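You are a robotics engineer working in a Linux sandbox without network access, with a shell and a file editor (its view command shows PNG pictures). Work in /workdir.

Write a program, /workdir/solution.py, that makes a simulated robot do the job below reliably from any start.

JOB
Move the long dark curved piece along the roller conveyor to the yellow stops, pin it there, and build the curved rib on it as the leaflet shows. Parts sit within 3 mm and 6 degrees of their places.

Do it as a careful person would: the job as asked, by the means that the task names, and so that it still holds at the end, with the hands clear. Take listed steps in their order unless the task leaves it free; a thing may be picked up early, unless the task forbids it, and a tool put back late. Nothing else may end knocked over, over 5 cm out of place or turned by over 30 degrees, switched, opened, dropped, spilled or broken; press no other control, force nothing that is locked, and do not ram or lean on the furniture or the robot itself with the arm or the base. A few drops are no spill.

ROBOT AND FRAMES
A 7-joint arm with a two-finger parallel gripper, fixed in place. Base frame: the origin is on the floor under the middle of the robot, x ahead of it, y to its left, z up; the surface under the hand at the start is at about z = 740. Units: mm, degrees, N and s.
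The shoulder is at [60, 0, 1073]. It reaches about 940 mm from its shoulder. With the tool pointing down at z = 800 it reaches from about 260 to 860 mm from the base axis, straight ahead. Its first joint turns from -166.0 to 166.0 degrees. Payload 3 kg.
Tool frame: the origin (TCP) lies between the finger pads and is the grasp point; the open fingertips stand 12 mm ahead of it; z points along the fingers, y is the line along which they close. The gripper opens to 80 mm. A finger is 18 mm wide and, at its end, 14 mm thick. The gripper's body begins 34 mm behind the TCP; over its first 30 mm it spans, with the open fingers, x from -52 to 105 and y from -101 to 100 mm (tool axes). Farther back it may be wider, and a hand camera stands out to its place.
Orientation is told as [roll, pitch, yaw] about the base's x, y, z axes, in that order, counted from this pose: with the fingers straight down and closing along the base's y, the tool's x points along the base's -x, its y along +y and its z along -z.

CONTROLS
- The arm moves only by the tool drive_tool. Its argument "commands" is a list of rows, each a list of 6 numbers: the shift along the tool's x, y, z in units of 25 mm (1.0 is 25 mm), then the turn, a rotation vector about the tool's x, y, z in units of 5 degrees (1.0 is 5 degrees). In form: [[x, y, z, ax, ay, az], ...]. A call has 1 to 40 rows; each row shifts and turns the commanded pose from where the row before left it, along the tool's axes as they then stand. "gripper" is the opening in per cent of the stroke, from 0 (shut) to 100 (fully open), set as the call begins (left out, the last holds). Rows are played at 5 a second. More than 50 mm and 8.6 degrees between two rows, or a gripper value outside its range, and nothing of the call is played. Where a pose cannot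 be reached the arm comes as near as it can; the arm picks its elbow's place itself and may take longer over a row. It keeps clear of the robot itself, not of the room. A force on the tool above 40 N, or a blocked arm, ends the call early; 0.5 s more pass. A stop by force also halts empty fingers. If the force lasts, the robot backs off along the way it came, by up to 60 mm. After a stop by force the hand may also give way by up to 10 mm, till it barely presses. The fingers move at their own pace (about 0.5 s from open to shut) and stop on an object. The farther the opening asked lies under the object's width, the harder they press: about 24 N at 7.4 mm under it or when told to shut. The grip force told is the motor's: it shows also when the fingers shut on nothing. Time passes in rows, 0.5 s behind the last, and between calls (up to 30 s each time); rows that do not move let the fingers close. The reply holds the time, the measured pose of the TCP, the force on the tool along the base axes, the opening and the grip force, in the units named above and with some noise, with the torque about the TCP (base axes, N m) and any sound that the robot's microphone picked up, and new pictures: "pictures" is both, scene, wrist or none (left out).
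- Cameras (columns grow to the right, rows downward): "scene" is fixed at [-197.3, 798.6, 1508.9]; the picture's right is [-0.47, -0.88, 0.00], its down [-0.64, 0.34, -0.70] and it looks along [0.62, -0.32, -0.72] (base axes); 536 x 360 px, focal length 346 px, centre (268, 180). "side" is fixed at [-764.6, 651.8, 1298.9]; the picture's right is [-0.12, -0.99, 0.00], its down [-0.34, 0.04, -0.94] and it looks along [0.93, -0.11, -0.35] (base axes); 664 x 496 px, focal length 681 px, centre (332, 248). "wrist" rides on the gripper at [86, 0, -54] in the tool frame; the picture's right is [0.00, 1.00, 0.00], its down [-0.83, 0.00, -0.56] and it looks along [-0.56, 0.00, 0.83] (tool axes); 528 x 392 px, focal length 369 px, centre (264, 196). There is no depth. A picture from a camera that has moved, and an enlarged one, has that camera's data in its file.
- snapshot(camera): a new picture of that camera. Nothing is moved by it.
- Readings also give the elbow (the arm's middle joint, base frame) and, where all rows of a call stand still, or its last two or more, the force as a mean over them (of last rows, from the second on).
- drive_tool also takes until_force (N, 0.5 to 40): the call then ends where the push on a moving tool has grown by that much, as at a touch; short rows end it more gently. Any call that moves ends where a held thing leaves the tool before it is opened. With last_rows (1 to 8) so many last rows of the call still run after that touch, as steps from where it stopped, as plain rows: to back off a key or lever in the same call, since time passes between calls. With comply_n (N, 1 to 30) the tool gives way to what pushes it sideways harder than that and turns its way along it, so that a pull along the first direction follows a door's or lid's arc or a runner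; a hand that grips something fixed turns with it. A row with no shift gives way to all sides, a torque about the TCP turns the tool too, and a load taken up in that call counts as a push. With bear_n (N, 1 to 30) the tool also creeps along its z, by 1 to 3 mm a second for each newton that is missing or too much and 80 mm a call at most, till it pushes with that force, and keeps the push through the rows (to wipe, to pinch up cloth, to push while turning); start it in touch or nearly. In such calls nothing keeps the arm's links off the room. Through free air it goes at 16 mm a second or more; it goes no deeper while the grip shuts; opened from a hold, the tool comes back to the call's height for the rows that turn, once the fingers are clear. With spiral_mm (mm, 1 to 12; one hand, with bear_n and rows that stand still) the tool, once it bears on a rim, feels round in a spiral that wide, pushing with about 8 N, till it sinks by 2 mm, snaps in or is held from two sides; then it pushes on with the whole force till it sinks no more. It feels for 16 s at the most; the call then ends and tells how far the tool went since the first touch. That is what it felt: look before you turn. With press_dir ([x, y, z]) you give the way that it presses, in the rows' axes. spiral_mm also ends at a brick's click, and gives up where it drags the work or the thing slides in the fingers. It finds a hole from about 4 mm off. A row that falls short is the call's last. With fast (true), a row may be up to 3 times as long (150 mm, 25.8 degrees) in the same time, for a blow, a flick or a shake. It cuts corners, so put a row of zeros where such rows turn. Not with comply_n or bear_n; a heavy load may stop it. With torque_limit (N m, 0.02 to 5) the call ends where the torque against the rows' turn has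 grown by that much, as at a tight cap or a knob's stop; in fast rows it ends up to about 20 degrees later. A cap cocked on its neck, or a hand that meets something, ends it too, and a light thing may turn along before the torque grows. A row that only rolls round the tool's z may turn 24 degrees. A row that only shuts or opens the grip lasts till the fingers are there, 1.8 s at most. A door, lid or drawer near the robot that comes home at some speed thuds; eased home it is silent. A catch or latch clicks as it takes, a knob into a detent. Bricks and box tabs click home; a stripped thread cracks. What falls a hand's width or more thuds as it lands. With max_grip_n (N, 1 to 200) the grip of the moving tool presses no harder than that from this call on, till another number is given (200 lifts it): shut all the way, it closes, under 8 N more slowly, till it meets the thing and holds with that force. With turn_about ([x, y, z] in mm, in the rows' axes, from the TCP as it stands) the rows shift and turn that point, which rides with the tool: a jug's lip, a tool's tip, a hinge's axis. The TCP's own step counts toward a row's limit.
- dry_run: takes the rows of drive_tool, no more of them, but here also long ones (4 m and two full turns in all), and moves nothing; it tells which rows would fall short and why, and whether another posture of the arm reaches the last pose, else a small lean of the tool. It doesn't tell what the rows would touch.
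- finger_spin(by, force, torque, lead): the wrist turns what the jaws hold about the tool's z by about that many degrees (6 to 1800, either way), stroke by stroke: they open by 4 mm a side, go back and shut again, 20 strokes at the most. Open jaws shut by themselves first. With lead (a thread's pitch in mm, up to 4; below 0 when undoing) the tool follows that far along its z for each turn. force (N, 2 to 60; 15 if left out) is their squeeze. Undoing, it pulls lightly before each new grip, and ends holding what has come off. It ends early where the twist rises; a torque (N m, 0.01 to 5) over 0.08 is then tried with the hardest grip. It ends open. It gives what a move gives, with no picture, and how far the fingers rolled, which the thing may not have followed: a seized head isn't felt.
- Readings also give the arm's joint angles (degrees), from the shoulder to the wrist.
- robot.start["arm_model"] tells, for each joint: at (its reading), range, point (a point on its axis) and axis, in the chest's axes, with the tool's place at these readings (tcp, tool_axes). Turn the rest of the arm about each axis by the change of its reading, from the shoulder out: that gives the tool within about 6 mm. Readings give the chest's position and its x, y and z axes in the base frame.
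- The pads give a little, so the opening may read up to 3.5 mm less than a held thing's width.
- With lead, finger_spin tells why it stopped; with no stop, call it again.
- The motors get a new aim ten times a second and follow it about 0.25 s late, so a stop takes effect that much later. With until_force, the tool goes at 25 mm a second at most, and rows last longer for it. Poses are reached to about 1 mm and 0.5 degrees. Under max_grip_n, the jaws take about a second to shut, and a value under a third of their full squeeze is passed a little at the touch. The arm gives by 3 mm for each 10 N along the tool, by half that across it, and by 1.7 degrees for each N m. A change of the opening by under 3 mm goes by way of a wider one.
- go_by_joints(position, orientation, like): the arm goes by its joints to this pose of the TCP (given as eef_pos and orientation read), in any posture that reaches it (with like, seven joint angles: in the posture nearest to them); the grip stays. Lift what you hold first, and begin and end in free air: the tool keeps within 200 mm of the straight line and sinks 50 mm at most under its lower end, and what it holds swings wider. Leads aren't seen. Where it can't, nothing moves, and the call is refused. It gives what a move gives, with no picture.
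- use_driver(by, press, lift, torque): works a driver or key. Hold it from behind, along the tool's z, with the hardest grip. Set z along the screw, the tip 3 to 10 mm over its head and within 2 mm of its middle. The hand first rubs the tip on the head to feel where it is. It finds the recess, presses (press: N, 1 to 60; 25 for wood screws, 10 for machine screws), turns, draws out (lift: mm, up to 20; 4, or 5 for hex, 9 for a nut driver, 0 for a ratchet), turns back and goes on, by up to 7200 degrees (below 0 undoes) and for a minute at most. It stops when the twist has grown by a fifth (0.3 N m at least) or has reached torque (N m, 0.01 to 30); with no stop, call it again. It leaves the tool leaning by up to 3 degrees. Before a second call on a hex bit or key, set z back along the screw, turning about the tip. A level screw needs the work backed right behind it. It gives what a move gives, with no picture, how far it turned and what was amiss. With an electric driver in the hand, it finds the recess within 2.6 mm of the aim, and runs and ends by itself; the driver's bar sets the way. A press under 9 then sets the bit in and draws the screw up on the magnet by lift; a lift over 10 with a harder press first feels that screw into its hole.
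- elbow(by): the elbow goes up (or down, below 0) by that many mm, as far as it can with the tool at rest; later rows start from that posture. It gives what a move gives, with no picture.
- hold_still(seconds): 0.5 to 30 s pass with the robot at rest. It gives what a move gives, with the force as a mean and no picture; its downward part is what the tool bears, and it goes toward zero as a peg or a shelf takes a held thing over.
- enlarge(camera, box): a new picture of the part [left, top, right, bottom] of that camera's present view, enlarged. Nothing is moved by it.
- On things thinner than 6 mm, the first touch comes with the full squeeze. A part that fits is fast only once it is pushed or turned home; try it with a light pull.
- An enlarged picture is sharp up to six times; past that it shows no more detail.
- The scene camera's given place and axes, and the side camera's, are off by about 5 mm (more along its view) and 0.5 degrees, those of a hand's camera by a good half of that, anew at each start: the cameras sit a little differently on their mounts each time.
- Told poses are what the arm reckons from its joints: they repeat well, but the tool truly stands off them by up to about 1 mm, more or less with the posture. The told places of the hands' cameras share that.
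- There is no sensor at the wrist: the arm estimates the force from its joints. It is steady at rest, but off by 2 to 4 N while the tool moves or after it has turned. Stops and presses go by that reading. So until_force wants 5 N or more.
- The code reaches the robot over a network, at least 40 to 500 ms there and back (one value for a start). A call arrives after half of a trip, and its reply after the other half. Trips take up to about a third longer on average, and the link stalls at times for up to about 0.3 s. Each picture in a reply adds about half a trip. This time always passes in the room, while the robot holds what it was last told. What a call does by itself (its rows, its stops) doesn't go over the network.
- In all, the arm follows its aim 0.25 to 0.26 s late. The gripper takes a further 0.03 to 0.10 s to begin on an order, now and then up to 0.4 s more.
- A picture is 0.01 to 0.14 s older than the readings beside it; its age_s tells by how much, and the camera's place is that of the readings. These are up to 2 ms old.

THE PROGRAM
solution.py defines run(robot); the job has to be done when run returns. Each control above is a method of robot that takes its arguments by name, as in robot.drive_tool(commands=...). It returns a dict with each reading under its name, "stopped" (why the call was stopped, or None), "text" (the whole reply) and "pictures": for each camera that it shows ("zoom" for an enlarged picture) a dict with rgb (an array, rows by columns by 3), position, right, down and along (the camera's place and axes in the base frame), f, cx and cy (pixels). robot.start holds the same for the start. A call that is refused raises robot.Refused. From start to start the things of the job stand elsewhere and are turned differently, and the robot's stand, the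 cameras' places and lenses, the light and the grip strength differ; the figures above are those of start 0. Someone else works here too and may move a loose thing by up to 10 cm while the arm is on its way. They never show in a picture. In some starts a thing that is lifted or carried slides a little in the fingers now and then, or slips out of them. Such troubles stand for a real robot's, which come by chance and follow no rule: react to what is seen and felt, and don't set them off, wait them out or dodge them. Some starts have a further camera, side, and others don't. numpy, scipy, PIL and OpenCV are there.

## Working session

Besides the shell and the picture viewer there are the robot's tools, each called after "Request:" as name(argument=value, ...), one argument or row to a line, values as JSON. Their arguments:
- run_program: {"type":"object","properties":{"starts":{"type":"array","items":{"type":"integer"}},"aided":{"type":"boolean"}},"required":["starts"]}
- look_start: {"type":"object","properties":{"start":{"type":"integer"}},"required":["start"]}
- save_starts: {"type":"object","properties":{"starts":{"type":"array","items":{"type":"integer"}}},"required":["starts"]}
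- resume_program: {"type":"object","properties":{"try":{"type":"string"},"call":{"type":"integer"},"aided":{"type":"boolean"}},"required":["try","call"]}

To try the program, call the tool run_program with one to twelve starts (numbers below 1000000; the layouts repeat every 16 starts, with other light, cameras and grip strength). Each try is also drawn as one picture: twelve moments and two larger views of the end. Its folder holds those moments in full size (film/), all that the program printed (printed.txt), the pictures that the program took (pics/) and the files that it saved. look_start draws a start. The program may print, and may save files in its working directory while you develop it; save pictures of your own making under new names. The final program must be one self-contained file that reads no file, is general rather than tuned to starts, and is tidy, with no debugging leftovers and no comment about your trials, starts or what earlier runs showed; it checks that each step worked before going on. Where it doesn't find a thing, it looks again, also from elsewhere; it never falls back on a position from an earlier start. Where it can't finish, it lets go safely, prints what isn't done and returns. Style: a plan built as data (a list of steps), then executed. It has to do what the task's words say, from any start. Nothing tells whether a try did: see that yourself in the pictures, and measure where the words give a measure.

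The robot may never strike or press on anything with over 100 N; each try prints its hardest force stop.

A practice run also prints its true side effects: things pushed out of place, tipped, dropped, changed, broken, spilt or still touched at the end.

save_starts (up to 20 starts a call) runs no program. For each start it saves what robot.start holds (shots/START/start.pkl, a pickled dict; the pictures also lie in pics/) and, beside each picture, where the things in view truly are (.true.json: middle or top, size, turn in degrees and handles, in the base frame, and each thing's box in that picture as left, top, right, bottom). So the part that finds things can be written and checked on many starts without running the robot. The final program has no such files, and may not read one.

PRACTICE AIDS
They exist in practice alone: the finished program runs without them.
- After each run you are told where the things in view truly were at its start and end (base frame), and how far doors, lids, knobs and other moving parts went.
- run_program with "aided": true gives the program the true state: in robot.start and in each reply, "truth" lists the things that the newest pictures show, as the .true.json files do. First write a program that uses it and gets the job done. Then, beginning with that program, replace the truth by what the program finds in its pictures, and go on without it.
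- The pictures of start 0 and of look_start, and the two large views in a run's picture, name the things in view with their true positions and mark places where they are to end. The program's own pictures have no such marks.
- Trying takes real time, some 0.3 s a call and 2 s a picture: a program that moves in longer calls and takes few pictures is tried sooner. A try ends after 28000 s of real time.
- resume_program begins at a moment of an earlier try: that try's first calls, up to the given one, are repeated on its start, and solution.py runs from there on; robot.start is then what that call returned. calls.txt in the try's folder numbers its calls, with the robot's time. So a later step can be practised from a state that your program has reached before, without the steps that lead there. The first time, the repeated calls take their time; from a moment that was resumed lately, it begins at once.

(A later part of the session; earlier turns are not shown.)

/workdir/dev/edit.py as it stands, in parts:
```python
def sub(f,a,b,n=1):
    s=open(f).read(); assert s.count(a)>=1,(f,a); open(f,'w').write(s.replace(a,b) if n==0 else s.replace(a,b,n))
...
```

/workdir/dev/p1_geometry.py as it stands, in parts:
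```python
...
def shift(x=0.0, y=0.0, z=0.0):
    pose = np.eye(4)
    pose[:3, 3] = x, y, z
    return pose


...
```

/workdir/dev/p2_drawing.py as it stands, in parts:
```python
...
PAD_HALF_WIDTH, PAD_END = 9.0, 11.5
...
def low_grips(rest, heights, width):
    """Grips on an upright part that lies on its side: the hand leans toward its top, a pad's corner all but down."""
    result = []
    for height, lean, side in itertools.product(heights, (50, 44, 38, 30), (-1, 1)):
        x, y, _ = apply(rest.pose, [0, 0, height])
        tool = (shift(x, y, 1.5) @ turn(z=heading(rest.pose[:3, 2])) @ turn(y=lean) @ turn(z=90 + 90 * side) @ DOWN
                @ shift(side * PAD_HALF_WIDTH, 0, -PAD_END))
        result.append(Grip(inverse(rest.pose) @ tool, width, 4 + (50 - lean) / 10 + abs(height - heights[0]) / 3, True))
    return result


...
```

```bash
cd /workdir/dev && cat tail.py build.sh show.py res.py edit.py a5.py a4.py devlib.py
```

```text
# ================================================================ development only
import pickle as _pk, time as _time, traceback as _tb
np.set_printoptions(precision=2, suppress=True, linewidth=200)
_D = {"fits": [], "views": [], "calls": [], "states": [], "w": None}
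_SHAPES = {id(v): k for k, v in list(globals().items()) if k.endswith("_SHAPE") or k in ("FIT_UP_PLATE", "FINGER", "FURNITURE", "FIXED")}
_name = lambda shape: _SHAPES.get(id(shape), "FIXED")
def _rel(p):
    w = _D["w"]
    return untwist(p if w is None or w.station is None else inverse(w.station) @ p)
_view_init = View.__init__
def _vi(self, picture, *a, **k):
    _view_init(self, picture, *a, **k); self.n = len(_D["views"]); self.args = a
    _D["views"].append(({k: v for k, v in picture.items()}, a))
View.__init__ = _vi
_fit = fit_pose
def fit_pose(shape, pose, views, spread, others=(), reach=3.0, about=None, **k):
    out = _fit(shape, pose, views, spread, others, reach, about, **k)
    _D["fits"].append(dict(shape=_name(shape), guess=pose, views=[v.n for v in views], cams=[v.pose for v in views], spread=spread,
                           others=[(_name(s), p) for s, p in others], reach=reach, about=about, pose=out[0], support=out[1]))
    if not _D.get("quiet"): print(f"   fit#{len(_D['fits'])-1} {_name(shape)} v{[v.n for v in views]} sup {out[1]:.2f} at {_rel(out[0])} moved {untwist(inverse(pose if about is None else about) @ out[0] @ inverse(pose) @ (pose if about is None else about))}")
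    return out
_read = Arm.read
def _rd(self, reply):
    r = _read(self, reply); _D["ncalls"] += 1
    _D["calls"].append({k: v for k, v in reply.items() if k != "pictures"})
    extra = [l for l in reply["text"].splitlines() if not l.startswith(("t:", "eef", "orient", "force", "torque", "width", "finger_f", "joint", "elbow", "chest", "mean force", "stopped in row", "picture", "wrist"))]
    lean, yaw = lean_and_yaw(self.pose)
    extra = [l for l in extra if not l.startswith(("truth", "true"))]
    print(f"  c{len(_D['calls'])-1} t{reply['t']:.0f} {_rel(self.pose)[:3]} lean {np.linalg.norm(lean):.1f} yaw {yaw:.1f} st {stretch(self.pose):.0f} w {self.width} f {self.force}", (self.stopped or "")[:50], " ".join(extra)[:200])
    return r
Arm.read = _rd
_winit = Worker.__init__
def _wi(self, robot):
    _D["w"] = None; _winit(self, robot); _D["w"] = self
Worker.__init__ = _wi
def _state(w):
    return dict(call=_D["ncalls"], mount=w.arm.mount, station=w.station, parts=[(p.kind.name, p.pose) for p in w.parts],
                missing=[(p.kind.name, p.pose) for p in w.missing], done={k: p and w.parts.index(p) for k, p in w.done.items()})
_D["ncalls"] = -1
_reaches = Arm.reaches
def _rc(self, *t):
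    ok = _reaches(self, *t); _D["ncalls"] += 1
    if not ok: print("   dry_run: short")
    return ok
Arm.reaches = _rc
_grasp = Worker.grasp
def _gr(self, part, grip):
    print(f"   GRASP {part.kind.name} at {_rel(part.pose)} grip {untwist(grip.tool @ DOWN)} w {grip.width:.1f} cost {grip.cost:.1f} play {grip.play} feel {grip.feel}")
    return _grasp(self, part, grip)
Worker.grasp = _gr
_examine = Worker.examine
def _ex(self, sought, guess, view):
    n = len(_D["views"]); st = _state(self); out = _examine(self, sought, guess, view)
    _D.setdefault("exams", []).append(dict(kind=sought.kind.name, hint=sought.pose, guess=guess, views=[view.n] + list(range(n, len(_D["views"]))), out=out, state=st, call=len(_D["calls"]) - 1))
    print(f"   EXAM#{len(_D['exams'])-1} {sought.kind.name} guess {_rel(guess)} ->", None if out is None else _rel(out))
    return out
Worker.examine = _ex
_sight = Worker.sightings
def _sg(self, view, sought):
    _D["quiet"] = True; out = _sight(self, view, sought); _D["quiet"] = False
    _D.setdefault("sights", []).append(dict(kind=sought.kind.name, hint=sought.pose, view=view.n, out=out, state=_state(self), call=len(_D["calls"]) - 1))
    print(f"   SIGHT#{len(_D['sights'])-1} {sought.kind.name} v{view.n}:", [_rel(p)[:3].round().tolist() for p in out[:5]], f"cpu {_time.process_time():.0f}")
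    return out
Worker.sightings = _sg
def _wrap(action):
    def act(worker, step):
        _D["states"].append((step.name, _state(worker)))
        print(f"== {step.name} (call {_D['ncalls']}, cpu {_time.process_time():.0f})")
        try:
            return action(worker, step)
        except Trouble as t:
            print("!! trouble:", t); _D.setdefault("troubles", []).append(f"{step.name}: {t}"); raise
        finally:
            if action.__name__ == "find_station" and worker.station is not None:
                print("   mount", untwist(worker.arm.mount), "station", untwist(worker.station))
    return act
for _s in PLAN: _s.action = _wrap(_s.action)
_run = run
def run(robot):
    try:
        _run(robot)
    except Exception:
        print(_tb.format_exc())
    finally:
        _w, _D["w"] = _D["w"], None
        _pk.dump(_D, open("log.pkl", "wb"))
        print("." + " " * 1700 + ".")
        print("TROUBLES", [t[:70] for t in _D.get("troubles", [])], "LEFT", [s.name for s in PLAN if s.name not in _w.done], "cpu", round(_time.process_time()), "calls", len(_D["calls"]), "views", len(_D["views"]))
#!/bin/bash
cd /workdir/dev
cat p1_geometry.py p2_drawing.py p3_vision.py p4_arm.py p5_job.py > final.py
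if [ "$1" = final ]; then cp final.py ../solution.py; else cat final.py tail.py $@ > ../solution.py; fi
python3 -c "import sys; sys.path.insert(0,'/workdir'); import solution" && wc -l final.py
"""show.py run cols scale fit#... : overlays of logged fits (prefix v for plain views)"""
import sys
from devlib import *
FIXED=FURNITURE+FIT_UP_PLATE
def logof(run):
    import glob
    return pickle.load(open(sorted(glob.glob(f'/workdir/runs/{run}*/log.pkl'),key=len)[0],'rb'))
def viewof(D,n,cam=None):
    pic,a=D['views'][n]; v=View(pic,*a)
    if cam is not None: v.pose=cam
    return v
def fitof(D,k):
    f=D['fits'][k]; vs=[viewof(D,n,c) for n,c in zip(f['views'],f['cams'])]
    return f,vs,globals()[f['shape']],[(globals()[s],p) for s,p in f['others']]
if __name__=='__main__':
    D=logof(sys.argv[1]); sc=float(sys.argv[3]); ims=[]
    for a in sys.argv[4:]:
        if a[0]=='v': ims.append(overlay(viewof(D,int(a[1:])),[],sc,.85)); continue
        f,vs,shape,oth=fitof(D,int(a))
        for v in vs: ims.append(overlay(v,[(shape,f['pose'],oth+v.fingers)],sc,.85))
    sheet(ims,int(sys.argv[2]))
"""res.py run 'step name' [nth] -> x_res.py with the state at that step; prints the call to resume from"""
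import sys
from show import *
D=logof(sys.argv[1]); st=[s for n,s in D['states'] if n==sys.argv[2]][int(sys.argv[3]) if len(sys.argv)>3 else 0]
L=lambda a: 'np.array(%r)'%np.round(a,7).tolist()
P=lambda ps: ', '.join('Part(_KINDS[%r],%s)'%(k,L(p)) for k,p in ps)
open('x_res.py','w').write(f"""
_KINDS={{k.name:k for k in KINDS}}
_wi0=Worker.__init__
def _wi1(self,robot):
    _D["ncalls"]={st['call']-1}
    _wi0(self,robot); self.arm.mount={L(st['mount'])}; self.station={L(st['station'])}
    self.parts=[{P(st['parts'])}]; self.missing=[{P(st['missing'])}]
    self.done={{k:None if i is None else self.parts[i] for k,i in {st['done']!r}.items()}}
Worker.__init__=_wi1
""")
print('call',st['call'])
def sub(f,a,b,n=1):
    s=open(f).read(); assert s.count(a)>=1,(f,a); open(f,'w').write(s.replace(a,b) if n==0 else s.replace(a,b,n))
def cut(f,a,b,new=''):
    s=open(f).read(); i=s.index(a); j=s.index(b,i) if b else len(s); open(f,'w').write(s[:i]+new+s[j:])
import sys,time; sys.path.insert(0,'/workdir/dev')
t=time.time()
from final import *
print(time.time()-t)
np.set_printoptions(precision=2,suppress=True,linewidth=200)
print(len(hand_points(30)),[len(k.skin) for k in KINDS],[len(k.fine_skin) for k in KINDS],[len(k.grips) for k in KINDS])
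for k in (PIN,WEB,LUG,EYE):
    for g in k.grips:
        if g.feel and g.cost==4:
            tool=k.rests[0].pose@g.tool
            H=apply(tool,hand_points(g.width)); F=apply(tool,FINGER_SKIN@turn(z=0)[:3,:3].T)
            print(k.name,tool[:3,3],'z',tool[:3,2],'x',tool[:3,0],'min',H[:,2].min().round(1),F[:,2].min().round(1),F[F[:,2].argmin()])
t=time.time(); g=Ground(np.eye(4),[Part(k,np.eye(4)) for k in KINDS],10); print(time.time()-t)
t=time.time(); g=Ground(np.eye(4),[Part(k,np.eye(4)) for k in KINDS],10); print(time.time()-t)
t=time.time(); g.gap(np.eye(4),hand_points(30)); print(time.time()-t)
from show import *
import glob,sys
for r in sorted(glob.glob('/workdir/runs/%s_*'%sys.argv[1])):
    D=pickle.load(open(r+'/log.pkl','rb'))
    known={}
    for i,c in enumerate(D['calls']):
        for t in c.get('truth') or []:
            if 'roller' in t['name'] or 'leaflet' in t['name']: continue
            p=np.array(t['centre']); L=known.setdefault(t['name'],[])
            if not any(np.linalg.norm(p-q)<4 for q in L):
                if i>0 and np.linalg.norm(p-c['eef_pos'])>60 and 'long' not in t['name'] and p[2]<780: print(r[-8:],i,c['t'],t['name'],p,t['tilt'],c['eef_pos'])
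                L.append(p)
import pickle,os
from PIL import Image, ImageDraw
_d=os.path.dirname(os.path.abspath(__file__))
for _f in ('p1_geometry.py','p2_drawing.py','p3_vision.py'):
    if os.path.exists(_d+'/'+_f): exec(open(_d+'/'+_f).read())
def load(f,mount=np.eye(4)): return View(pickle.load(open(f,'rb'))['pic'],mount)
def overlay(view,items,scale=2,gamma=.7):
    im=Image.fromarray((255*(view.rgb/255)**gamma).astype(np.uint8)).resize(tuple(int(x*scale) for x in view.size),Image.BICUBIC); dr=ImageDraw.Draw(im)
    for shape,pose,others in items:
        p,t=visible_edges(view,shape,pose,others)
        for q in view.project(apply(pose,p))*scale: dr.rectangle([q[0]-1,q[1]-1,q[0],q[1]],fill=(255,0,255))
    return im
def sheet(ims,cols,out='/workdir/t.png'):
    w=max(i.width for i in ims); h=max(i.height for i in ims)
    W=Image.new('RGB',(w*cols,h*((len(ims)+cols-1)//cols)))
    for k,i in enumerate(ims): W.paste(i,((k%cols)*w,(k//cols)*h))
    W.save(out)
def bundle(build,x0,spread,reaches,verbose=True):
    """build(x)-> list of (view,camera,shape,pose,others); shapes may change with x (same topology)."""
    from scipy.optimize import least_squares
    x=np.array(x0,float); x0=x.copy(); spread=np.array(spread,float)
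    for reach in reaches:
        M=[]
        for view,cam,shape,pose,others in build(x):
            view.pose=cam
            E=np.vstack([p.edges for p in shape]); p,t=visible_edges(view,shape,pose,others)
            from scipy.spatial import cKDTree
            if len(p)==0: M.append(None); continue
            idx=cKDTree(E[:,:6]).query(np.c_[p,t])[1]
            M.append((idx,len(E))+match_edges(view,apply(pose,p),t@pose[:3,:3].T,reach))
        def res(x):
            out=[]
            for (view,cam,shape,pose,_),m in zip(build(x),M):
                if m is None: continue
                E=np.vstack([p.edges for p in shape])
                if len(E)!=m[1]: return None
                out.append(((view.project(apply(pose,E[m[0],:3]),cam)-m[2])*m[3]).sum(1))
            return np.concatenate(out)
        w=np.concatenate([m[4] for m in M if m]); e=res(x); J=[]
        for k in range(len(x)):
            for h in (1e-3,-1e-3):
                r=res(x+h*np.eye(len(x))[k])
                if r is not None: J.append((r-e)/h); break
        J=np.array(J).T
        for sc in (.6,.35,.2,.2):
            tr=w/(1+(e/max(sc*reach,.4))**2)**2
            H=(J.T*tr)@J+np.diag(spread**-2); st=np.linalg.solve(H,-(J.T*tr)@e-(x-x0)/spread**2); x+=st; e=e+J@st
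    if verbose: print('n',len(e),'support',np.mean((w>0)&(abs(e)<.9)).round(3),'med',np.median(abs(e[w>0])).round(3))
    return x
```

```bash
cd /workdir/dev && python3 - <<'E'
from edit import *
sub('p2_drawing.py','shift(side * PAD_HALF_WIDTH, 0, -PAD_END)','shift(-side * PAD_HALF_WIDTH, 0, -PAD_END)')
E
./build.sh && python3 a5.py
```

```text
1338 final.py
0.4294705390930176
2676 [2378, 618, 318, 1668, 271, 333] [30468, 3646, 4176, 19682, 3172, 4192] [34, 520, 88, 360, 52, 52]
locating pin [ 0.   -5.02 15.79] z [-0.    0.77 -0.64] x [-0.    0.64  0.77] min 1.5 1.5 [14.  -2.   1.5]
locating pin [ 0.   -5.02 15.79] z [-0.    0.77 -0.64] x [-0.   -0.64 -0.77] min -37.0 1.5 [-3.5 -2.   1.5]
web plate [ 0.   -9.02 15.79] z [-0.    0.77 -0.64] x [-0.    0.64  0.77] min 1.5 1.5 [14.  -6.   1.5]
web plate [ 0.   -9.02 15.79] z [-0.    0.77 -0.64] x [-0.   -0.64 -0.77] min -37.0 1.5 [-3.5 -6.   1.5]
fixing lug [ 0.   -3.02 15.79] z [-0.    0.77 -0.64] x [-0.    0.64  0.77] min 1.5 1.5 [14.  -0.   1.5]
fixing lug [ 0.   -3.02 15.79] z [-0.    0.77 -0.64] x [-0.   -0.64 -0.77] min -37.0 1.5 [-3.5 -0.   1.5]
lifting eye [ 0.   -3.02 15.79] z [-0.    0.77 -0.64] x [-0.    0.64  0.77] min 1.5 1.5 [14.  -0.   1.5]
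lifting eye [ 0.   -3.02 15.79] z [-0.    0.77 -0.64] x [-0.   -0.64 -0.77] min -37.0 1.5 [-3.5 -0.   1.5]
0.014213800430297852
0.01132822036743164
0.00024366378784179688
```

Request:
run_program(
  starts=[0],
  aided=true,
)

```text
start 0: the program ran to its end; ended at 488 s after 279 calls; force stops 0; side effects: none; picture: runs/018_start0/film.png
truly, at the start (base frame, mm): long dark curved piece middle [327.0, 730.0, 792.0], turned -45.0 degrees; short curved strip middle [153.0, 597.0, 744.0], turned -50.0 degrees; web plate middle [333.0, 501.0, 771.0], turned 45.0 degrees; web plate middle [366.0, 469.0, 771.0], turned 45.0 degrees; web plate middle [398.0, 436.0, 771.0], turned 45.0 degrees; web plate middle [431.0, 404.0, 771.0], turned 45.0 degrees; fixing lug middle [491.0, 344.0, 764.0], turned 45.0 degrees; lifting eye middle [523.0, 311.0, 773.0], turned 45.0 degrees; fixing lug middle [556.0, 278.0, 764.0], turned 45.0 degrees; locating pin middle [623.0, 265.0, 764.0], turned -60.0 degrees; locating pin middle [556.0, 178.0, 764.0], turned -176.0 degrees
truly, at the end (base frame, mm): long dark curved piece middle [640.0, 435.0, 792.0], turned -45.0 degrees; short curved strip middle [647.0, 441.0, 840.0], turned -45.0 degrees; web plate middle [712.0, 372.0, 816.0], turned 33.0 degrees; web plate middle [674.0, 423.0, 816.0], turned 42.0 degrees; web plate middle [629.0, 468.0, 816.0], turned 50.0 degrees; web plate middle [577.0, 506.0, 816.0], turned 57.0 degrees; fixing lug middle [604.0, 488.0, 857.0], turned 143.0 degrees; lifting eye middle [652.0, 447.0, 866.0], turned 136.0 degrees; fixing lug middle [695.0, 398.0, 857.0], turned 127.0 degrees; locating pin middle [741.0, 319.0, 800.0], turned -65.0 degrees;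 locating pin middle [524.0, 535.0, 800.0], turned -114.0 degrees; conveyor roller middle [484.0, 590.0, 776.0], turned to 1481.2 degrees (shut 0.0, open 360.0); conveyor roller middle [456.0, 619.0, 776.0], turned to 698.2 degrees (shut 0.0, open 360.0); curved rib leaflet middle [760.0, 703.0, 873.0], turned -49.0 degrees; conveyor roller middle [428.0, 647.0, 776.0], turned to 647.0 degrees (shut 0.0, open 360.0)
truly, parts that move: conveyor roller turns from 0 (shut) to 360 (open) degrees: 0 at the start, 0 to 1481.2 on the way, 1481.2 at the end; conveyor roller turns from 0 (shut) to 360 (open) degrees: 0 at the start, 0 to 698.2 on the way, 698.2 at the end; conveyor roller turns from 0 (shut) to 360 (open) degrees: 0 at the start, 0 to 647 on the way, 647 at the end; conveyor roller turns from 0 (shut) to 360 (open) degrees: 0 at the start, 0 to 1481.2 on the way, 1481.2 at the end; conveyor roller turns from 0 (shut) to 360 (open) degrees: -0 at the start, -0.5 to 682.8 on the way, 682.8 at the end; conveyor roller turns from 0 (shut) to 360 (open) degrees: -0 at the start, -1.1 to 719.8 on the way, 719.8 at the end; conveyor roller turns from 0 (shut) to 360 (open) degrees: -0 at the start, -1.3 to 702.9 on the way, 702.9 at the end; conveyor roller turns from 0 (shut) to 360 (open) degrees: -0.4 at the start, -0.4 to 586.7 on the way, 586.7 at the end
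STRIP_SHAPE v[66, 67, 68] sup 0.92 at [ 0.6  27.91 48.18  0.13 -0.07  0.03] moved [ 0.81  0.51 -0.04  0.04 -0.14 -0.22]
   fit#131 LUG_SHAPE v[66, 67, 68] sup 0.93 at [64.6  23.47 56.35  0.09  0.11 -8.  ] moved [ 0.2  -0.13  0.16  0.14  0.01  0.12]
   fit#132 LUG_SHAPE v[66, 67, 68] sup 0.95 at [-62.77  23.72  56.04   0.22   0.04   8.47] moved [ 0.54 -0.06 -0.14  0.2  -0.12  0.29]
   fit#133 EYE_SHAPE v[66, 67, 68] sup 0.94 at [ 0.51 27.95 56.27  0.25 -0.18  1.  ] moved [-0.09  0.08  0.08  0.05 -0.31  0.97]
The rib is built.
.                                                                                                                                                                                                                                                                                                                                                                                                                                                                                                                                                                                                                                                                                                                                                                                                                                                                                                                                                                                                                                                                                                                                                                                                                                                                                                                                                                                                                                                                                                                                                                                                                                                                                                                                                                    .
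TROUBLES ['pin 2: the arm did not arrive (stopped in row 9: the held thing left t', 'pin 2: the arm did not arrive (stopped in row 7: the held thing left t', 'short strip: the arm did not arrive (stopped in row 7: the held thing '] LEFT [] cpu 52 calls 257 views 69
```

```bash
cd /workdir/runs/018_start0 && grep -v "^   fit#" printed.txt | cut -c1-230 | sed -n 1,175p
```

```text
  c0 t0 [ 412.8  255.1 1079. ] lean 0.0 yaw -36.0 st 407 w 79.9 f [0. 0. 0.]  
== find the fixture (call 0, cpu 0)
  c1 t2 [ 535.7  346.1 1090.5] lean 15.2 yaw 0.2 st 607 w 79.9 f [ 0.4 -1.2 -0.1]  
  c2 t3 [ 535.6  346.  1090.8] lean 15.1 yaw 0.2 st 607 w 79.9 f [ 0.3 -1.1 -0.3]  
  c3 t7 [112.9   16.62 127.68] lean 0.2 yaw -82.9 st 667 w 79.9 f [ 1.2 -1.   1. ]  
  c4 t7 [112.76  16.62 128.08] lean 0.3 yaw -82.9 st 667 w 79.9 f [ 0.8 -1.4  1. ]  
  c5 t11 [126.05 -54.34 114.08] lean 15.0 yaw 0.1 st 553 w 79.9 f [ 0.3  0.7 -1.5]  
  c6 t11 [126.05 -54.34 113.78] lean 14.9 yaw 0.0 st 553 w 79.9 f [ 0.3  0.6 -1.7]  
  c7 t13 [142.01 -12.82 130.88] lean 6.0 yaw 0.1 st 673 w 79.9 f [-0.3  0.4  0.2]  
  c8 t14 [141.66 -12.32 131.38] lean 6.0 yaw 0.1 st 673 w 79.9 f [ 0.2 -0.1  1.4]  
  c9 t17 [187.12   4.21 127.78] lean 0.1 yaw 102.8 st 682 w 79.9 f [-1.   0.7 -0.7]  
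  c10 t18 [187.33   4.14 127.88] lean 0.3 yaw 102.7 st 681 w 79.9 f [-0.9  0.4 -0.2]  
  c11 t20 [-125.64   13.38  132.88] lean 10.2 yaw 101.1 st 626 w 79.9 f [ 0.6 -1.6 -1.8]  
  c12 t21 [-125.5    13.38  132.98] lean 10.1 yaw 101.1 st 626 w 79.9 f [ 0.6 -2.  -2.3]  
  c13 t25 [-139.14   -3.98  132.18] lean 9.9 yaw 0.1 st 653 w 79.9 f [ 1.3 -0.7 -0.7]  
  c14 t26 [-139.14   -3.98  132.08] lean 9.9 yaw 0.2 st 653 w 79.9 f [ 1.  -0.7 -0.9]  
   mount [ 0.7   0.87  1.83 -0.07  0.03  0.43] station [632.75 427.14 788.43   0.     0.   -45.04]
== long piece onto the plate (call 14, cpu 1)
  c15 t29 [-391.69  -73.03  245.37] lean 8.9 yaw 0.0 st 666 w 79.9 f [ 0.  -3.3 -0.3]  
  c16 t29 [-391.62  -72.96  245.27] lean 8.9 yaw -0.1 st 666 w 79.9 f [ 0.2 -3.4 -0.6]  
   SIGHT#0 long curved piece v10: [[-430.0, 15.0, 0.0], [-366.0, 11.0, 0.0], [-494.0, 11.0, 0.0]] cpu 7
  c17 t37 [-393.53  -74.3   175.77] lean 4.9 yaw -0.2 st 598 w 79.9 f [ 0.5  0.6 -0.9]  
  c18 t38 [-393.53  -74.3   175.87] lean 5.0 yaw -0.2 st 598 w 79.9 f [ 0.5  0.6 -0.8]  
   EXAM#0 long curved piece guess [-429.67   14.99    0.37   -0.47   -0.21   -0.06] -> [-429.77   14.98    0.     -0.     -0.      0.02]
   GRASP long curved piece at [-429.77   14.98    0.     -0.     -0.      0.02] grip [ 79.58  -7.09  14.     0.    -0.   169.81] w 34.0 cost 2.0 play 14.0 feel False
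  c19 t40 [-393.81  -74.3   175.87] lean 5.0 yaw -0.2 st 598 w 48.1 f [ 1.7  0.1 -1.3]  
  c20 t42 [-350.31    8.32   63.67] lean 0.3 yaw 60.8 st 670 w 48.1 f [-0.6  0.1 -0.5]  
  c21 t43 [-350.24    8.39   63.97] lean 0.3 yaw 60.7 st 670 w 48.1 f [-0.4 -0.1 -1.4]  
  c22 t44 [-351.23    8.25   54.17] lean 0.2 yaw 60.7 st 670 w 48.1 f [-0.2 -1.1  0.4]  
  c23 t46 [-350.81    8.1    14.37] lean 0.3 yaw 60.7 st 673 w 48.1 f [ 0.9 -1.3 -0.7]  
  c24 t48 [-350.81    7.96   14.47] lean 0.2 yaw 60.7 st 672 w 34.0 f [-0.5  0.6 -0.8]  
  c25 t54 [34.65 -6.26 14.17] lean 0.4 yaw 91.0 st 630 w 34.0 f [-0.2  1.8  3.9]  
  c26 t55 [34.01 -6.19 12.97] lean 0.4 yaw 91.0 st 630 w 46.1 f [0.2 0.1 0.1]  
  c27 t57 [33.87 -5.77 63.67] lean 0.4 yaw 90.9 st 627 w 46.1 f [ 0.5 -0.1 -1.4]  
  c28 t57 [33.87 -5.77 63.47] lean 0.4 yaw 90.9 st 627 w 46.1 f [ 0.7 -0.1 -1.3]  
  c29 t61 [-46.58 -33.12 213.27] lean 16.8 yaw -0.0 st 669 w 46.1 f [-0.4 -1.7  0.3]  
  c30 t62 [-46.51 -32.91 212.97] lean 16.8 yaw 0.1 st 670 w 46.1 f [-0.5 -1.5  0.4]  
== long piece to the stops (call 31, cpu 8)
   GRASP long curved piece at [-44.97   0.67   0.01  -0.    -0.     0.46] grip [  0.   0.  14.   0.  -0. 180.] w 34.0 cost 0.0 play 14.0 feel False
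  c31 t63 [-46.51 -32.91 213.07] lean 16.8 yaw 0.1 st 670 w 47.5 f [-0.8 -1.4  0.3]  
  c32 t67 [-44.77   0.68  62.67] lean 0.1 yaw 95.2 st 622 w 47.5 f [-0.1  0.8 -1. ]  
  c33 t68 [-45.19   0.82  62.77] lean 0.1 yaw 95.1 st 622 w 47.5 f [ 0.3  0.9 -0.9]  
  c34 t69 [-46.04   0.68  53.37] lean 0.0 yaw 95.0 st 622 w 47.5 f [ 2.1 -0.5 -0.7]  
  c35 t72 [-46.04   0.68  13.27] lean 0.1 yaw 95.1 st 625 w 47.5 f [-1.7  0.2  0.7]  
  c36 t73 [-45.97   0.61  13.57] lean 0.3 yaw 95.1 st 624 w 34.0 f [-1.9  0.   1.5]  
  c37 t76 [-0.87 26.95 13.67] lean 0.3 yaw 98.0 st 655 w 34.0 f [-4.7  0.9 -0.4]  
  c38 t78 [-0.87 27.09 13.57] lean 0.1 yaw 98.0 st 657 w 46.1 f [-1.9  0.6 -0.2]  
  c39 t79 [-0.52 26.45 63.17] lean 0.1 yaw 98.1 st 653 w 46.1 f [-2.4  0.4 -1.2]  
  c40 t80 [-0.52 26.45 63.07] lean 0.1 yaw 98.1 st 653 w 46.1 f [-2.4  0.6 -1.4]  
  c41 t83 [ -4.87 -20.64 211.67] lean 12.9 yaw 0.1 st 670 w 46.1 f [-2.   0.2 -2. ]  
  c42 t84 [ -4.8  -20.72 211.47] lean 12.9 yaw 0.1 st 670 w 46.1 f [-1.6  0.2 -1.9]  
== pin 1 (call 44, cpu 9)
  c43 t86 [ -30.44 -159.04  216.77] lean 24.7 yaw -0.4 st 581 w 46.1 f [-1.4  0.6 -0.7]  
  c44 t87 [ -30.37 -158.97  216.57] lean 24.8 yaw -0.3 st 581 w 46.1 f [-2.3  0.8 -0.8]  
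   SIGHT#1 locating pin v18: [[123.0, -230.0, -27.0], [117.0, -116.0, -19.0], [176.0, -73.0, -37.0]] cpu 14
  c45 t94 [ 107.3  -262.82   97.17] lean 5.0 yaw 0.0 st 386 w 46.1 f [-2.8 -0.6 -0.7]  
  c46 t95 [ 107.09 -262.75   97.27] lean 5.0 yaw 0.1 st 386 w 46.1 f [-2.7 -0.2 -0.3]  
   EXAM#1 locating pin guess [ 122.53 -230.22  -26.62   -1.06   -1.87   44.95] -> [ 122.79 -230.45  -28.     -0.     -0.     44.55]
  c47 t97 [ 169.88 -159.26  217.47] lean 25.1 yaw -0.0 st 640 w 46.1 f [-2.1  0.7  0.2]  
  c48 t97 [ 169.88 -159.12  217.07] lean 25.1 yaw -0.0 st 640 w 46.1 f [-1.5  0.6  0.2]  
   SIGHT#2 locating pin v20: [[109.0, -121.0, -27.0], [180.0, -73.0, -37.0]] cpu 17
  c49 t103 [  96.62 -155.07   96.87] lean 4.8 yaw -0.0 st 482 w 46.1 f [-1.6  1.6 -1.9]  
  c50 t103 [  96.55 -154.99   96.87] lean 4.8 yaw -0.0 st 482 w 46.1 f [-1.2  1.8 -1.8]  
   EXAM#2 locating pin guess [ 108.63 -120.98  -27.23    0.74   -0.62   45.41] -> [ 109.04 -121.09  -28.     -0.     -0.     45.28]
   GRASP locating pin at [ 109.04 -121.09  -28.     -0.     -0.     45.28] grip [ 0.  0. 14.  0. -0. 45.] w 19.0 cost 0.0 play 14.0 feel False
  c51 t105 [  96.55 -154.99   96.87] lean 4.8 yaw -0.0 st 482 w 32.9 f [-1.2  1.9 -1.4]  
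  c52 t107 [ 108.97 -121.75   35.17] lean 0.3 yaw 20.4 st 536 w 32.9 f [-2.2  0.1  0.4]  
  c53 t108 [ 108.9  -121.68   35.47] lean 0.3 yaw 20.3 st 536 w 32.9 f [-2.2  0.5  0.4]  
  c54 t109 [ 108.55 -121.19   24.87] lean 0.3 yaw 20.2 st 538 w 32.9 f [-1.2  1.   0.7]  
  c55 t111 [ 108.27 -121.05  -14.53] lean 0.3 yaw 20.2 st 543 w 32.9 f [-1.4  0.5 -1.9]  
  c56 t113 [ 108.19 -121.12  -14.43] lean 0.3 yaw 20.2 st 543 w 18.5 f [-1.5  0.5 -2. ]  
  c57 t114 [ 108.19 -120.97    0.57] lean 0.3 yaw 20.2 st 541 w 18.5 f [ 0.5  0.3 -3.2]  
  c58 t116 [153.79  -0.03  76.27] lean 0.2 yaw 15.2 st 663 w 18.5 f [-2.3 -0.6 -1. ]  
  c59 t117 [153.93  -0.17  76.47] lean 0.2 yaw 15.2 st 663 w 18.5 f [-2.  -0.1 -1.5]  
  c60 t119 [153.08   0.82  49.97] lean 0.3 yaw 15.1 st 666 w 18.5 f [ 1.3 -2.   0.3]  
  c61 t122 [153.29   0.47  21.57] lean 0.3 yaw 15.1 st 668 w 18.5 f [-2.2  2.6 -1.4] stopped in row 12: the force on the tool changed b 
  c62 t124 [153.29   0.47  21.57] lean 0.3 yaw 15.1 st 668 w 30.4 f [-1.1  2.9 -2.3]  
  c63 t125 [152.87   0.61  71.57] lean 0.3 yaw 15.0 st 665 w 30.4 f [-1.6  1.2 -2.3]  
  c64 t126 [152.87   0.61  71.37] lean 0.3 yaw 15.1 st 665 w 30.4 f [-1.3  0.9 -1.9]  
== pin 2 (call 68, cpu 19)
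   GRASP locating pin at [ 122.79 -230.45  -28.     -0.     -0.     44.55] grip [ 0.  0. 14.  0. -0. 45.] w 19.0 cost 0.0 play 14.0 feel False
  c65 t128 [152.87   0.61  71.37] lean 0.3 yaw 15.1 st 665 w 33.5 f [-1.1  1.  -2. ]  
  c66 t130 [ 123.12 -230.85   35.97] lean 0.2 yaw 24.9 st 440 w 33.5 f [-0.2  2.8 -1.9]  
  c67 t131 [ 123.05 -230.5    35.87] lean 0.1 yaw 24.9 st 441 w 33.5 f [-0.2  2.8 -1.6]  
  c68 t132 [ 122.2  -230.35   24.97] lean 0.1 yaw 24.8 st 442 w 33.5 f [-1.3  1.7 -1.1]  
  c69 t134 [ 122.7  -230.    -14.83] lean 0.1 yaw 24.8 st 449 w 33.5 f [ 0.1  0.7 -0.3]  
  c70 t136 [ 122.7  -230.    -14.83] lean 0.1 yaw 24.8 st 449 w 18.5 f [-0.3  0.6 -0.1]  
  c71 t137 [ 122.48 -230.21   -0.73] lean 0.1 yaw 24.8 st 446 w 18.5 f [ 0.1  0.4 -2.2]  
  c72 t139 [  44.3  -165.71   79.47] lean 0.2 yaw 20.7 st 473 w 0.0 f [-0.5  0.7  0.3] stopped in row 9: the held thing left the tool; th 
!! trouble: the arm did not arrive (stopped in row 9: the held thing left the tool; the commanded pose is now the measured one)
pin 2: the arm did not arrive (stopped in row 9: the held thing left the tool; the commanded pose is now the measured one)
  c73 t140 [  47.06 -166.2    80.07] lean 0.2 yaw 20.8 st 474 w 0.0 f [-0.8  0.6 -0.1]  
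  c74 t142 [  49.61 -166.48  110.37] lean 0.2 yaw 21.1 st 475 w 0.0 f [ 0.3  0.8 -1.9]  
== pin 2 (call 79, cpu 19)
  c75 t144 [  88.1  -199.27  217.57] lean 24.9 yaw -0.0 st 572 w 0.0 f [0.9 0.7 0.8]  
  c76 t145 [  84.56 -197.57  216.47] lean 25.0 yaw 0.2 st 572 w 0.0 f [-0.5 -1.   1.1]  
  c77 t146 [  84.63 -197.64  216.57] lean 25.0 yaw 0.1 st 572 w 0.0 f [-0.2 -1.1  0.9]  
   SIGHT#3 locating pin v26: [[123.0, -230.0, -27.0], [47.0, -74.0, -37.0], [-102.0, -73.0, -38.0], [-50.0, -75.0, -36.0]] cpu 24
  c78 t153 [ 106.95 -261.9    97.07] lean 4.9 yaw 0.1 st 387 w 0.0 f [1.2 0.4 0. ]  
  c79 t154 [ 106.95 -262.04   96.77] lean 4.8 yaw 0.1 st 387 w 0.0 f [1.2 0.3 0.3]  
   EXAM#3 locating pin guess [ 122.64 -230.4   -26.61   -0.99   -1.9    45.4 ] -> [ 123.12 -229.68  -28.     -0.     -0.     45.28]
   GRASP locating pin at [ 123.12 -229.68  -28.     -0.     -0.     45.28] grip [ 0.  0. 14.  0. -0. 45.] w 19.0 cost 0.0 play 14.0 feel False
  c80 t155 [ 106.95 -262.04   96.87] lean 4.8 yaw 0.1 st 387 w 32.9 f [1.  0.1 0.2]  
  c81 t157 [ 123.19 -229.22   35.77] lean 0.1 yaw 25.6 st 442 w 32.9 f [ 0.2 -1.   0.3]  
  c82 t158 [ 123.05 -229.36   35.77] lean 0.1 yaw 25.5 st 442 w 32.9 f [ 0.1 -0.4  0.3]  
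  c83 t159 [ 122.2  -229.65   25.77] lean 0.1 yaw 25.5 st 442 w 32.9 f [ 0.1  0.4 -0.6]  
  c84 t162 [ 122.13 -229.72  -13.93] lean 0.1 yaw 25.4 st 449 w 32.9 f [-0.8 -0.4  0.7]  
  c85 t163 [ 122.13 -229.72  -13.83] lean 0.1 yaw 25.4 st 449 w 18.5 f [-0.5 -0.7  0.4]  
  c86 t164 [ 121.85 -229.86    1.67] lean 0.1 yaw 25.4 st 445 w 18.5 f [-1.8 -1.9 -2.4]  
  c87 t166 [  83.29 -198.99   81.67] lean 0.1 yaw 23.0 st 453 w 0.0 f [-1.1 -0.4 -0.3] stopped in row 7: the held thing left the tool; th 
!! trouble: the arm did not arrive (stopped in row 7: the held thing left the tool; the commanded pose is now the measured one)
pin 2: the arm did not arrive (stopped in row 7: the held thing left the tool; the commanded pose is now the measured one)
  c88 t167 [  85.91 -200.33   81.47] lean 0.1 yaw 23.0 st 453 w 0.0 f [-0.4  1.  -0.6]  
  c89 t169 [  89.16 -201.32  111.47] lean 0.2 yaw 23.4 st 454 w 0.0 f [ 1.4 -1.3 -0.9]  
== pin 2 (call 95, cpu 24)
  c90 t171 [ 107.13 -215.87  217.27] lean 24.8 yaw 0.3 st 563 w 0.0 f [-0.2 -0.8 -0.9]  
  c91 t172 [ 103.88 -215.02  217.17] lean 25.2 yaw -0.1 st 564 w 0.0 f [ 1.  -1.5 -0.3]  
  c92 t173 [ 103.95 -215.09  217.07] lean 25.2 yaw -0.0 st 564 w 0.0 f [ 0.9 -1.2 -0.1]  
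   SIGHT#4 locating pin v29: [[159.0, -228.0, -38.0], [-74.0, -75.0, -37.0], [-37.0, -75.0, -37.0]] cpu 28
  c93 t179 [ 155.1  -257.7    70.57] lean 4.8 yaw -0.0 st 413 w 0.0 f [-1.  -0.5  1. ]  
  c94 t179 [ 155.03 -257.77   70.37] lean 4.7 yaw -0.0 st 413 w 0.0 f [-1.2 -0.7  1.3]  
   EXAM#4 locating pin guess [ 158.63 -227.9   -37.89   67.52   75.8    73.19] -> [ 158.4  -227.77  -38.55   66.07   74.06   74.06]
   GRASP locating pin at [ 158.4  -227.77  -38.55   66.07   74.06   74.06] grip [  0.     6.51  15.96 -46.72  46.72  80.93] w 19.0 cost 7.3 play 14.0 feel True
  c95 t181 [ 156.16 -257.2    70.27] lean 4.7 yaw 0.0 st 415 w 32.9 f [-1.1 -0.4  1.3]  
  c96 t186 [ 174.95 -226.64   17.57] lean 29.9 yaw 126.4 st 542 w 32.9 f [-0.4 -0.1  2. ]  
  c97 t187 [ 174.88 -226.57   17.57] lean 29.9 yaw 126.5 st 542 w 32.9 f [-0.3  0.   2.3]  
  c98 t188 [ 173.89 -226.99    7.07] lean 29.9 yaw 125.4 st 541 w 32.9 f [-0.4 -0.4  1.9]  
  c99 t191 [ 174.81 -226.64  -33.33] lean 29.9 yaw 125.6 st 549 w 33.1 f [ 0.2 -0.6  0.7] stopped in row 13: the force on the tool changed b 
  c100 t192 [ 174.95 -226.5   -32.43] lean 29.9 yaw 125.6 st 549 w 32.9 f [ 0.3  0.7 -1.3]  
  c101 t193 [ 175.02 -226.57  -32.43] lean 29.9 yaw 125.6 st 549 w 18.2 f [-0.1  0.3 -1. ]  
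  c102 t194 [ 176.15 -226.85  -17.43] lean 29.9 yaw 125.7 st 546 w 18.2 f [ 0.  -0.2 -1.5]  
  c103 t200 [-154.79   -5.34   79.17] lean 60.2 yaw 150.5 st 511 w 18.2 f [-2.6 -3.2 -8.7]  
  c104 t201 [-154.51   -5.33   78.97] lean 60.1 yaw 150.4 st 511 w 18.2 f [-2.5 -3.4 -8.7]  
  c105 t203 [-154.72   -4.7    52.17] lean 60.1 yaw 150.4 st 519 w 18.2 f [-2.8 -1.1 -4.8]  
  c106 t206 [-155.5    -5.62   23.97] lean 60.3 yaw 150.3 st 527 w 18.2 f [-0.9 -4.4 -0.3] stopped in row 10: the force on the tool changed b 
  c107 t208 [-155.43   -5.69   23.97] lean 60.4 yaw 150.3 st 526 w 30.2 f [ 0.5 -2.  -1.9]  
  c108 t209 [-155.     -4.98   73.77] lean 60.3 yaw 150.4 st 512 w 30.2 f [ 1.1 -1.3 -2.8]  
  c109 t210 [-155.07   -4.91   73.67] lean 60.4 yaw 150.3 st 512 w 30.2 f [ 1.3 -1.2 -2.9]  
== web 1 (call 116, cpu 30)
   GRASP web plate at [-264.3 -159.5  -37.3   -0.    -0.    90. ] grip [ 0.  0. 24.  0. -0. 90.] w 34.0 cost 0.0 play 14.0 feel False
  c110 t212 [-155.07   -4.91   73.67] lean 60.4 yaw 150.3 st 512 w 48.2 f [ 1.6 -1.2 -3.1]  
  c111 t216 [-264.64 -159.07   36.67] lean 0.2 yaw 73.5 st 485 w 48.2 f [ 4.1 -0.2  1.5]  
  c112 t217 [-264.42 -159.     36.47] lean 0.2 yaw 73.5 st 485 w 48.2 f [ 4.1 -0.3  1.4]  
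  c113 t218 [-263.72 -159.28   25.97] lean 0.1 yaw 73.1 st 486 w 48.2 f [2.9 0.2 2.1]  
  c114 t220 [-264.07 -159.07  -13.53] lean 0.1 yaw 73.2 st 491 w 48.2 f [-0.1  0.5  0.8]  
  c115 t222 [-264.   -159.14  -13.73] lean 0.1 yaw 73.2 st 491 w 33.7 f [0.1 0.8 1. ]  
  c116 t223 [-263.22 -159.35    0.67] lean 0.1 yaw 73.3 st 489 w 33.7 f [-1.3  0.  -1.9]  
  c117 t228 [94.59 17.82 71.77] lean 0.2 yaw 93.0 st 663 w 33.7 f [ 0.  -1.2 -1.3]  
  c118 t230 [96.15 16.97 71.27] lean 0.2 yaw 93.1 st 662 w 33.7 f [-0.1 -0.7 -1.1]  
  c119 t232 [96.85 17.26 45.47] lean 0.5 yaw 93.2 st 665 w 33.7 f [-0.9  1.1 -0.9]  
  c120 t234 [96.08 17.47 31.27] lean 0.5 yaw 93.2 st 665 w 33.7 f [-0.6 -0.3  1.3] stopped in row 7: the force on the tool changed by 
  c121 t236 [96.92 17.47 31.37] lean 0.5 yaw 93.2 st 666 w 45.7 f [ 0.  -0.8 -0.8]  
  c122 t237 [96.01 17.4  81.47] lean 0.5 yaw 93.2 st 664 w 45.7 f [ 1.1 -0.5 -0.5]  
  c123 t238 [96.01 17.54 81.37] lean 0.5 yaw 93.2 st 664 w 45.7 f [ 1.5 -0.4 -0.3]  
== web 2 (call 134, cpu 32)
   GRASP web plate at [-218.3 -159.5  -37.3   -0.    -0.    90. ] grip [ 0.  0. 24.  0. -0. 90.] w 34.0 cost 0.0 play 14.0 feel False
  c124 t239 [95.93 17.47 81.37] lean 0.5 yaw 93.2 st 664 w 47.7 f [ 1.4 -0.7 -0.4]  
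  c125 t242 [-217.68 -159.88   36.37] lean 0.3 yaw 78.2 st 472 w 47.7 f [ 1.8 -1.9  0. ]  
  c126 t243 [-217.68 -159.88   36.37] lean 0.3 yaw 78.2 st 472 w 47.7 f [ 1.7 -2.   0.4]  
  c127 t244 [-218.04 -159.39   26.37] lean 0.3 yaw 78.1 st 474 w 47.7 f [ 0.8 -1.5  1.2]  
  c128 t247 [-217.68 -159.46  -13.33] lean 0.3 yaw 78.2 st 479 w 47.7 f [-1.8  0.2  0.1]  
  c129 t248 [-217.68 -159.46  -13.23] lean 0.3 yaw 78.2 st 479 w 33.7 f [-2.   0.2 -0.1]  
  c130 t250 [-217.47 -159.53    1.17] lean 0.3 yaw 78.2 st 477 w 33.7 f [-0.4  0.1 -2.6]  
  c131 t253 [32.57 26.76 71.37] lean 0.1 yaw 96.4 st 658 w 33.7 f [ 0.4  1.1 -1.8]  
  c132 t254 [32.85 26.47 72.07] lean 0.1 yaw 96.5 st 658 w 33.7 f [ 0.1  0.2 -2.3]  
  c133 t256 [32.85 26.9  46.97] lean 0.5 yaw 96.5 st 660 w 33.7 f [-1.9  1.  -1.4]  
  c134 t258 [33.35 26.4  38.17] lean 0.5 yaw 96.5 st 660 w 33.7 f [-0.8 -1.1  1.9] stopped in row 6: the force on the tool changed by 
  c135 t261 [32.86 26.05 31.57] lean 0.4 yaw 96.5 st 659 w 33.7 f [ 0.6  0.2 -0.2] stopped in row 2: it sank and bears again, or is h the tool went since the first touch: [-0.4, -0.1, -6.4]
  c136 t262 [32.86 26.05 31.47] lean 0.4 yaw 96.5 st 659 w 45.7 f [ 0.6  0.8 -1.1]  
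  c137 t264 [33.35 25.98 81.47] lean 0.4 yaw 96.5 st 657 w 45.7 f [ 1.8 -1.9 -0.5]  
  c138 t264 [33.35 25.98 81.47] lean 0.4 yaw 96.5 st 657 w 45.7 f [ 2.1 -1.8 -0.5]  
== web 3 (call 152, cpu 33)
   GRASP web plate at [-172.3 -159.5  -37.3   -0.    -0.    90. ] grip [ 0.  0. 24.  0. -0. 90.] w 34.0 cost 0.0 play 14.0 feel False
  c139 t266 [33.35 25.98 81.47] lean 0.4 yaw 96.5 st 657 w 47.9 f [ 2.  -1.9 -0.8]  
  c140 t268 [-171.93 -159.64   36.37] lean 0.3 yaw 82.9 st 465 w 47.9 f [2.1 0.8 0.4]  
```

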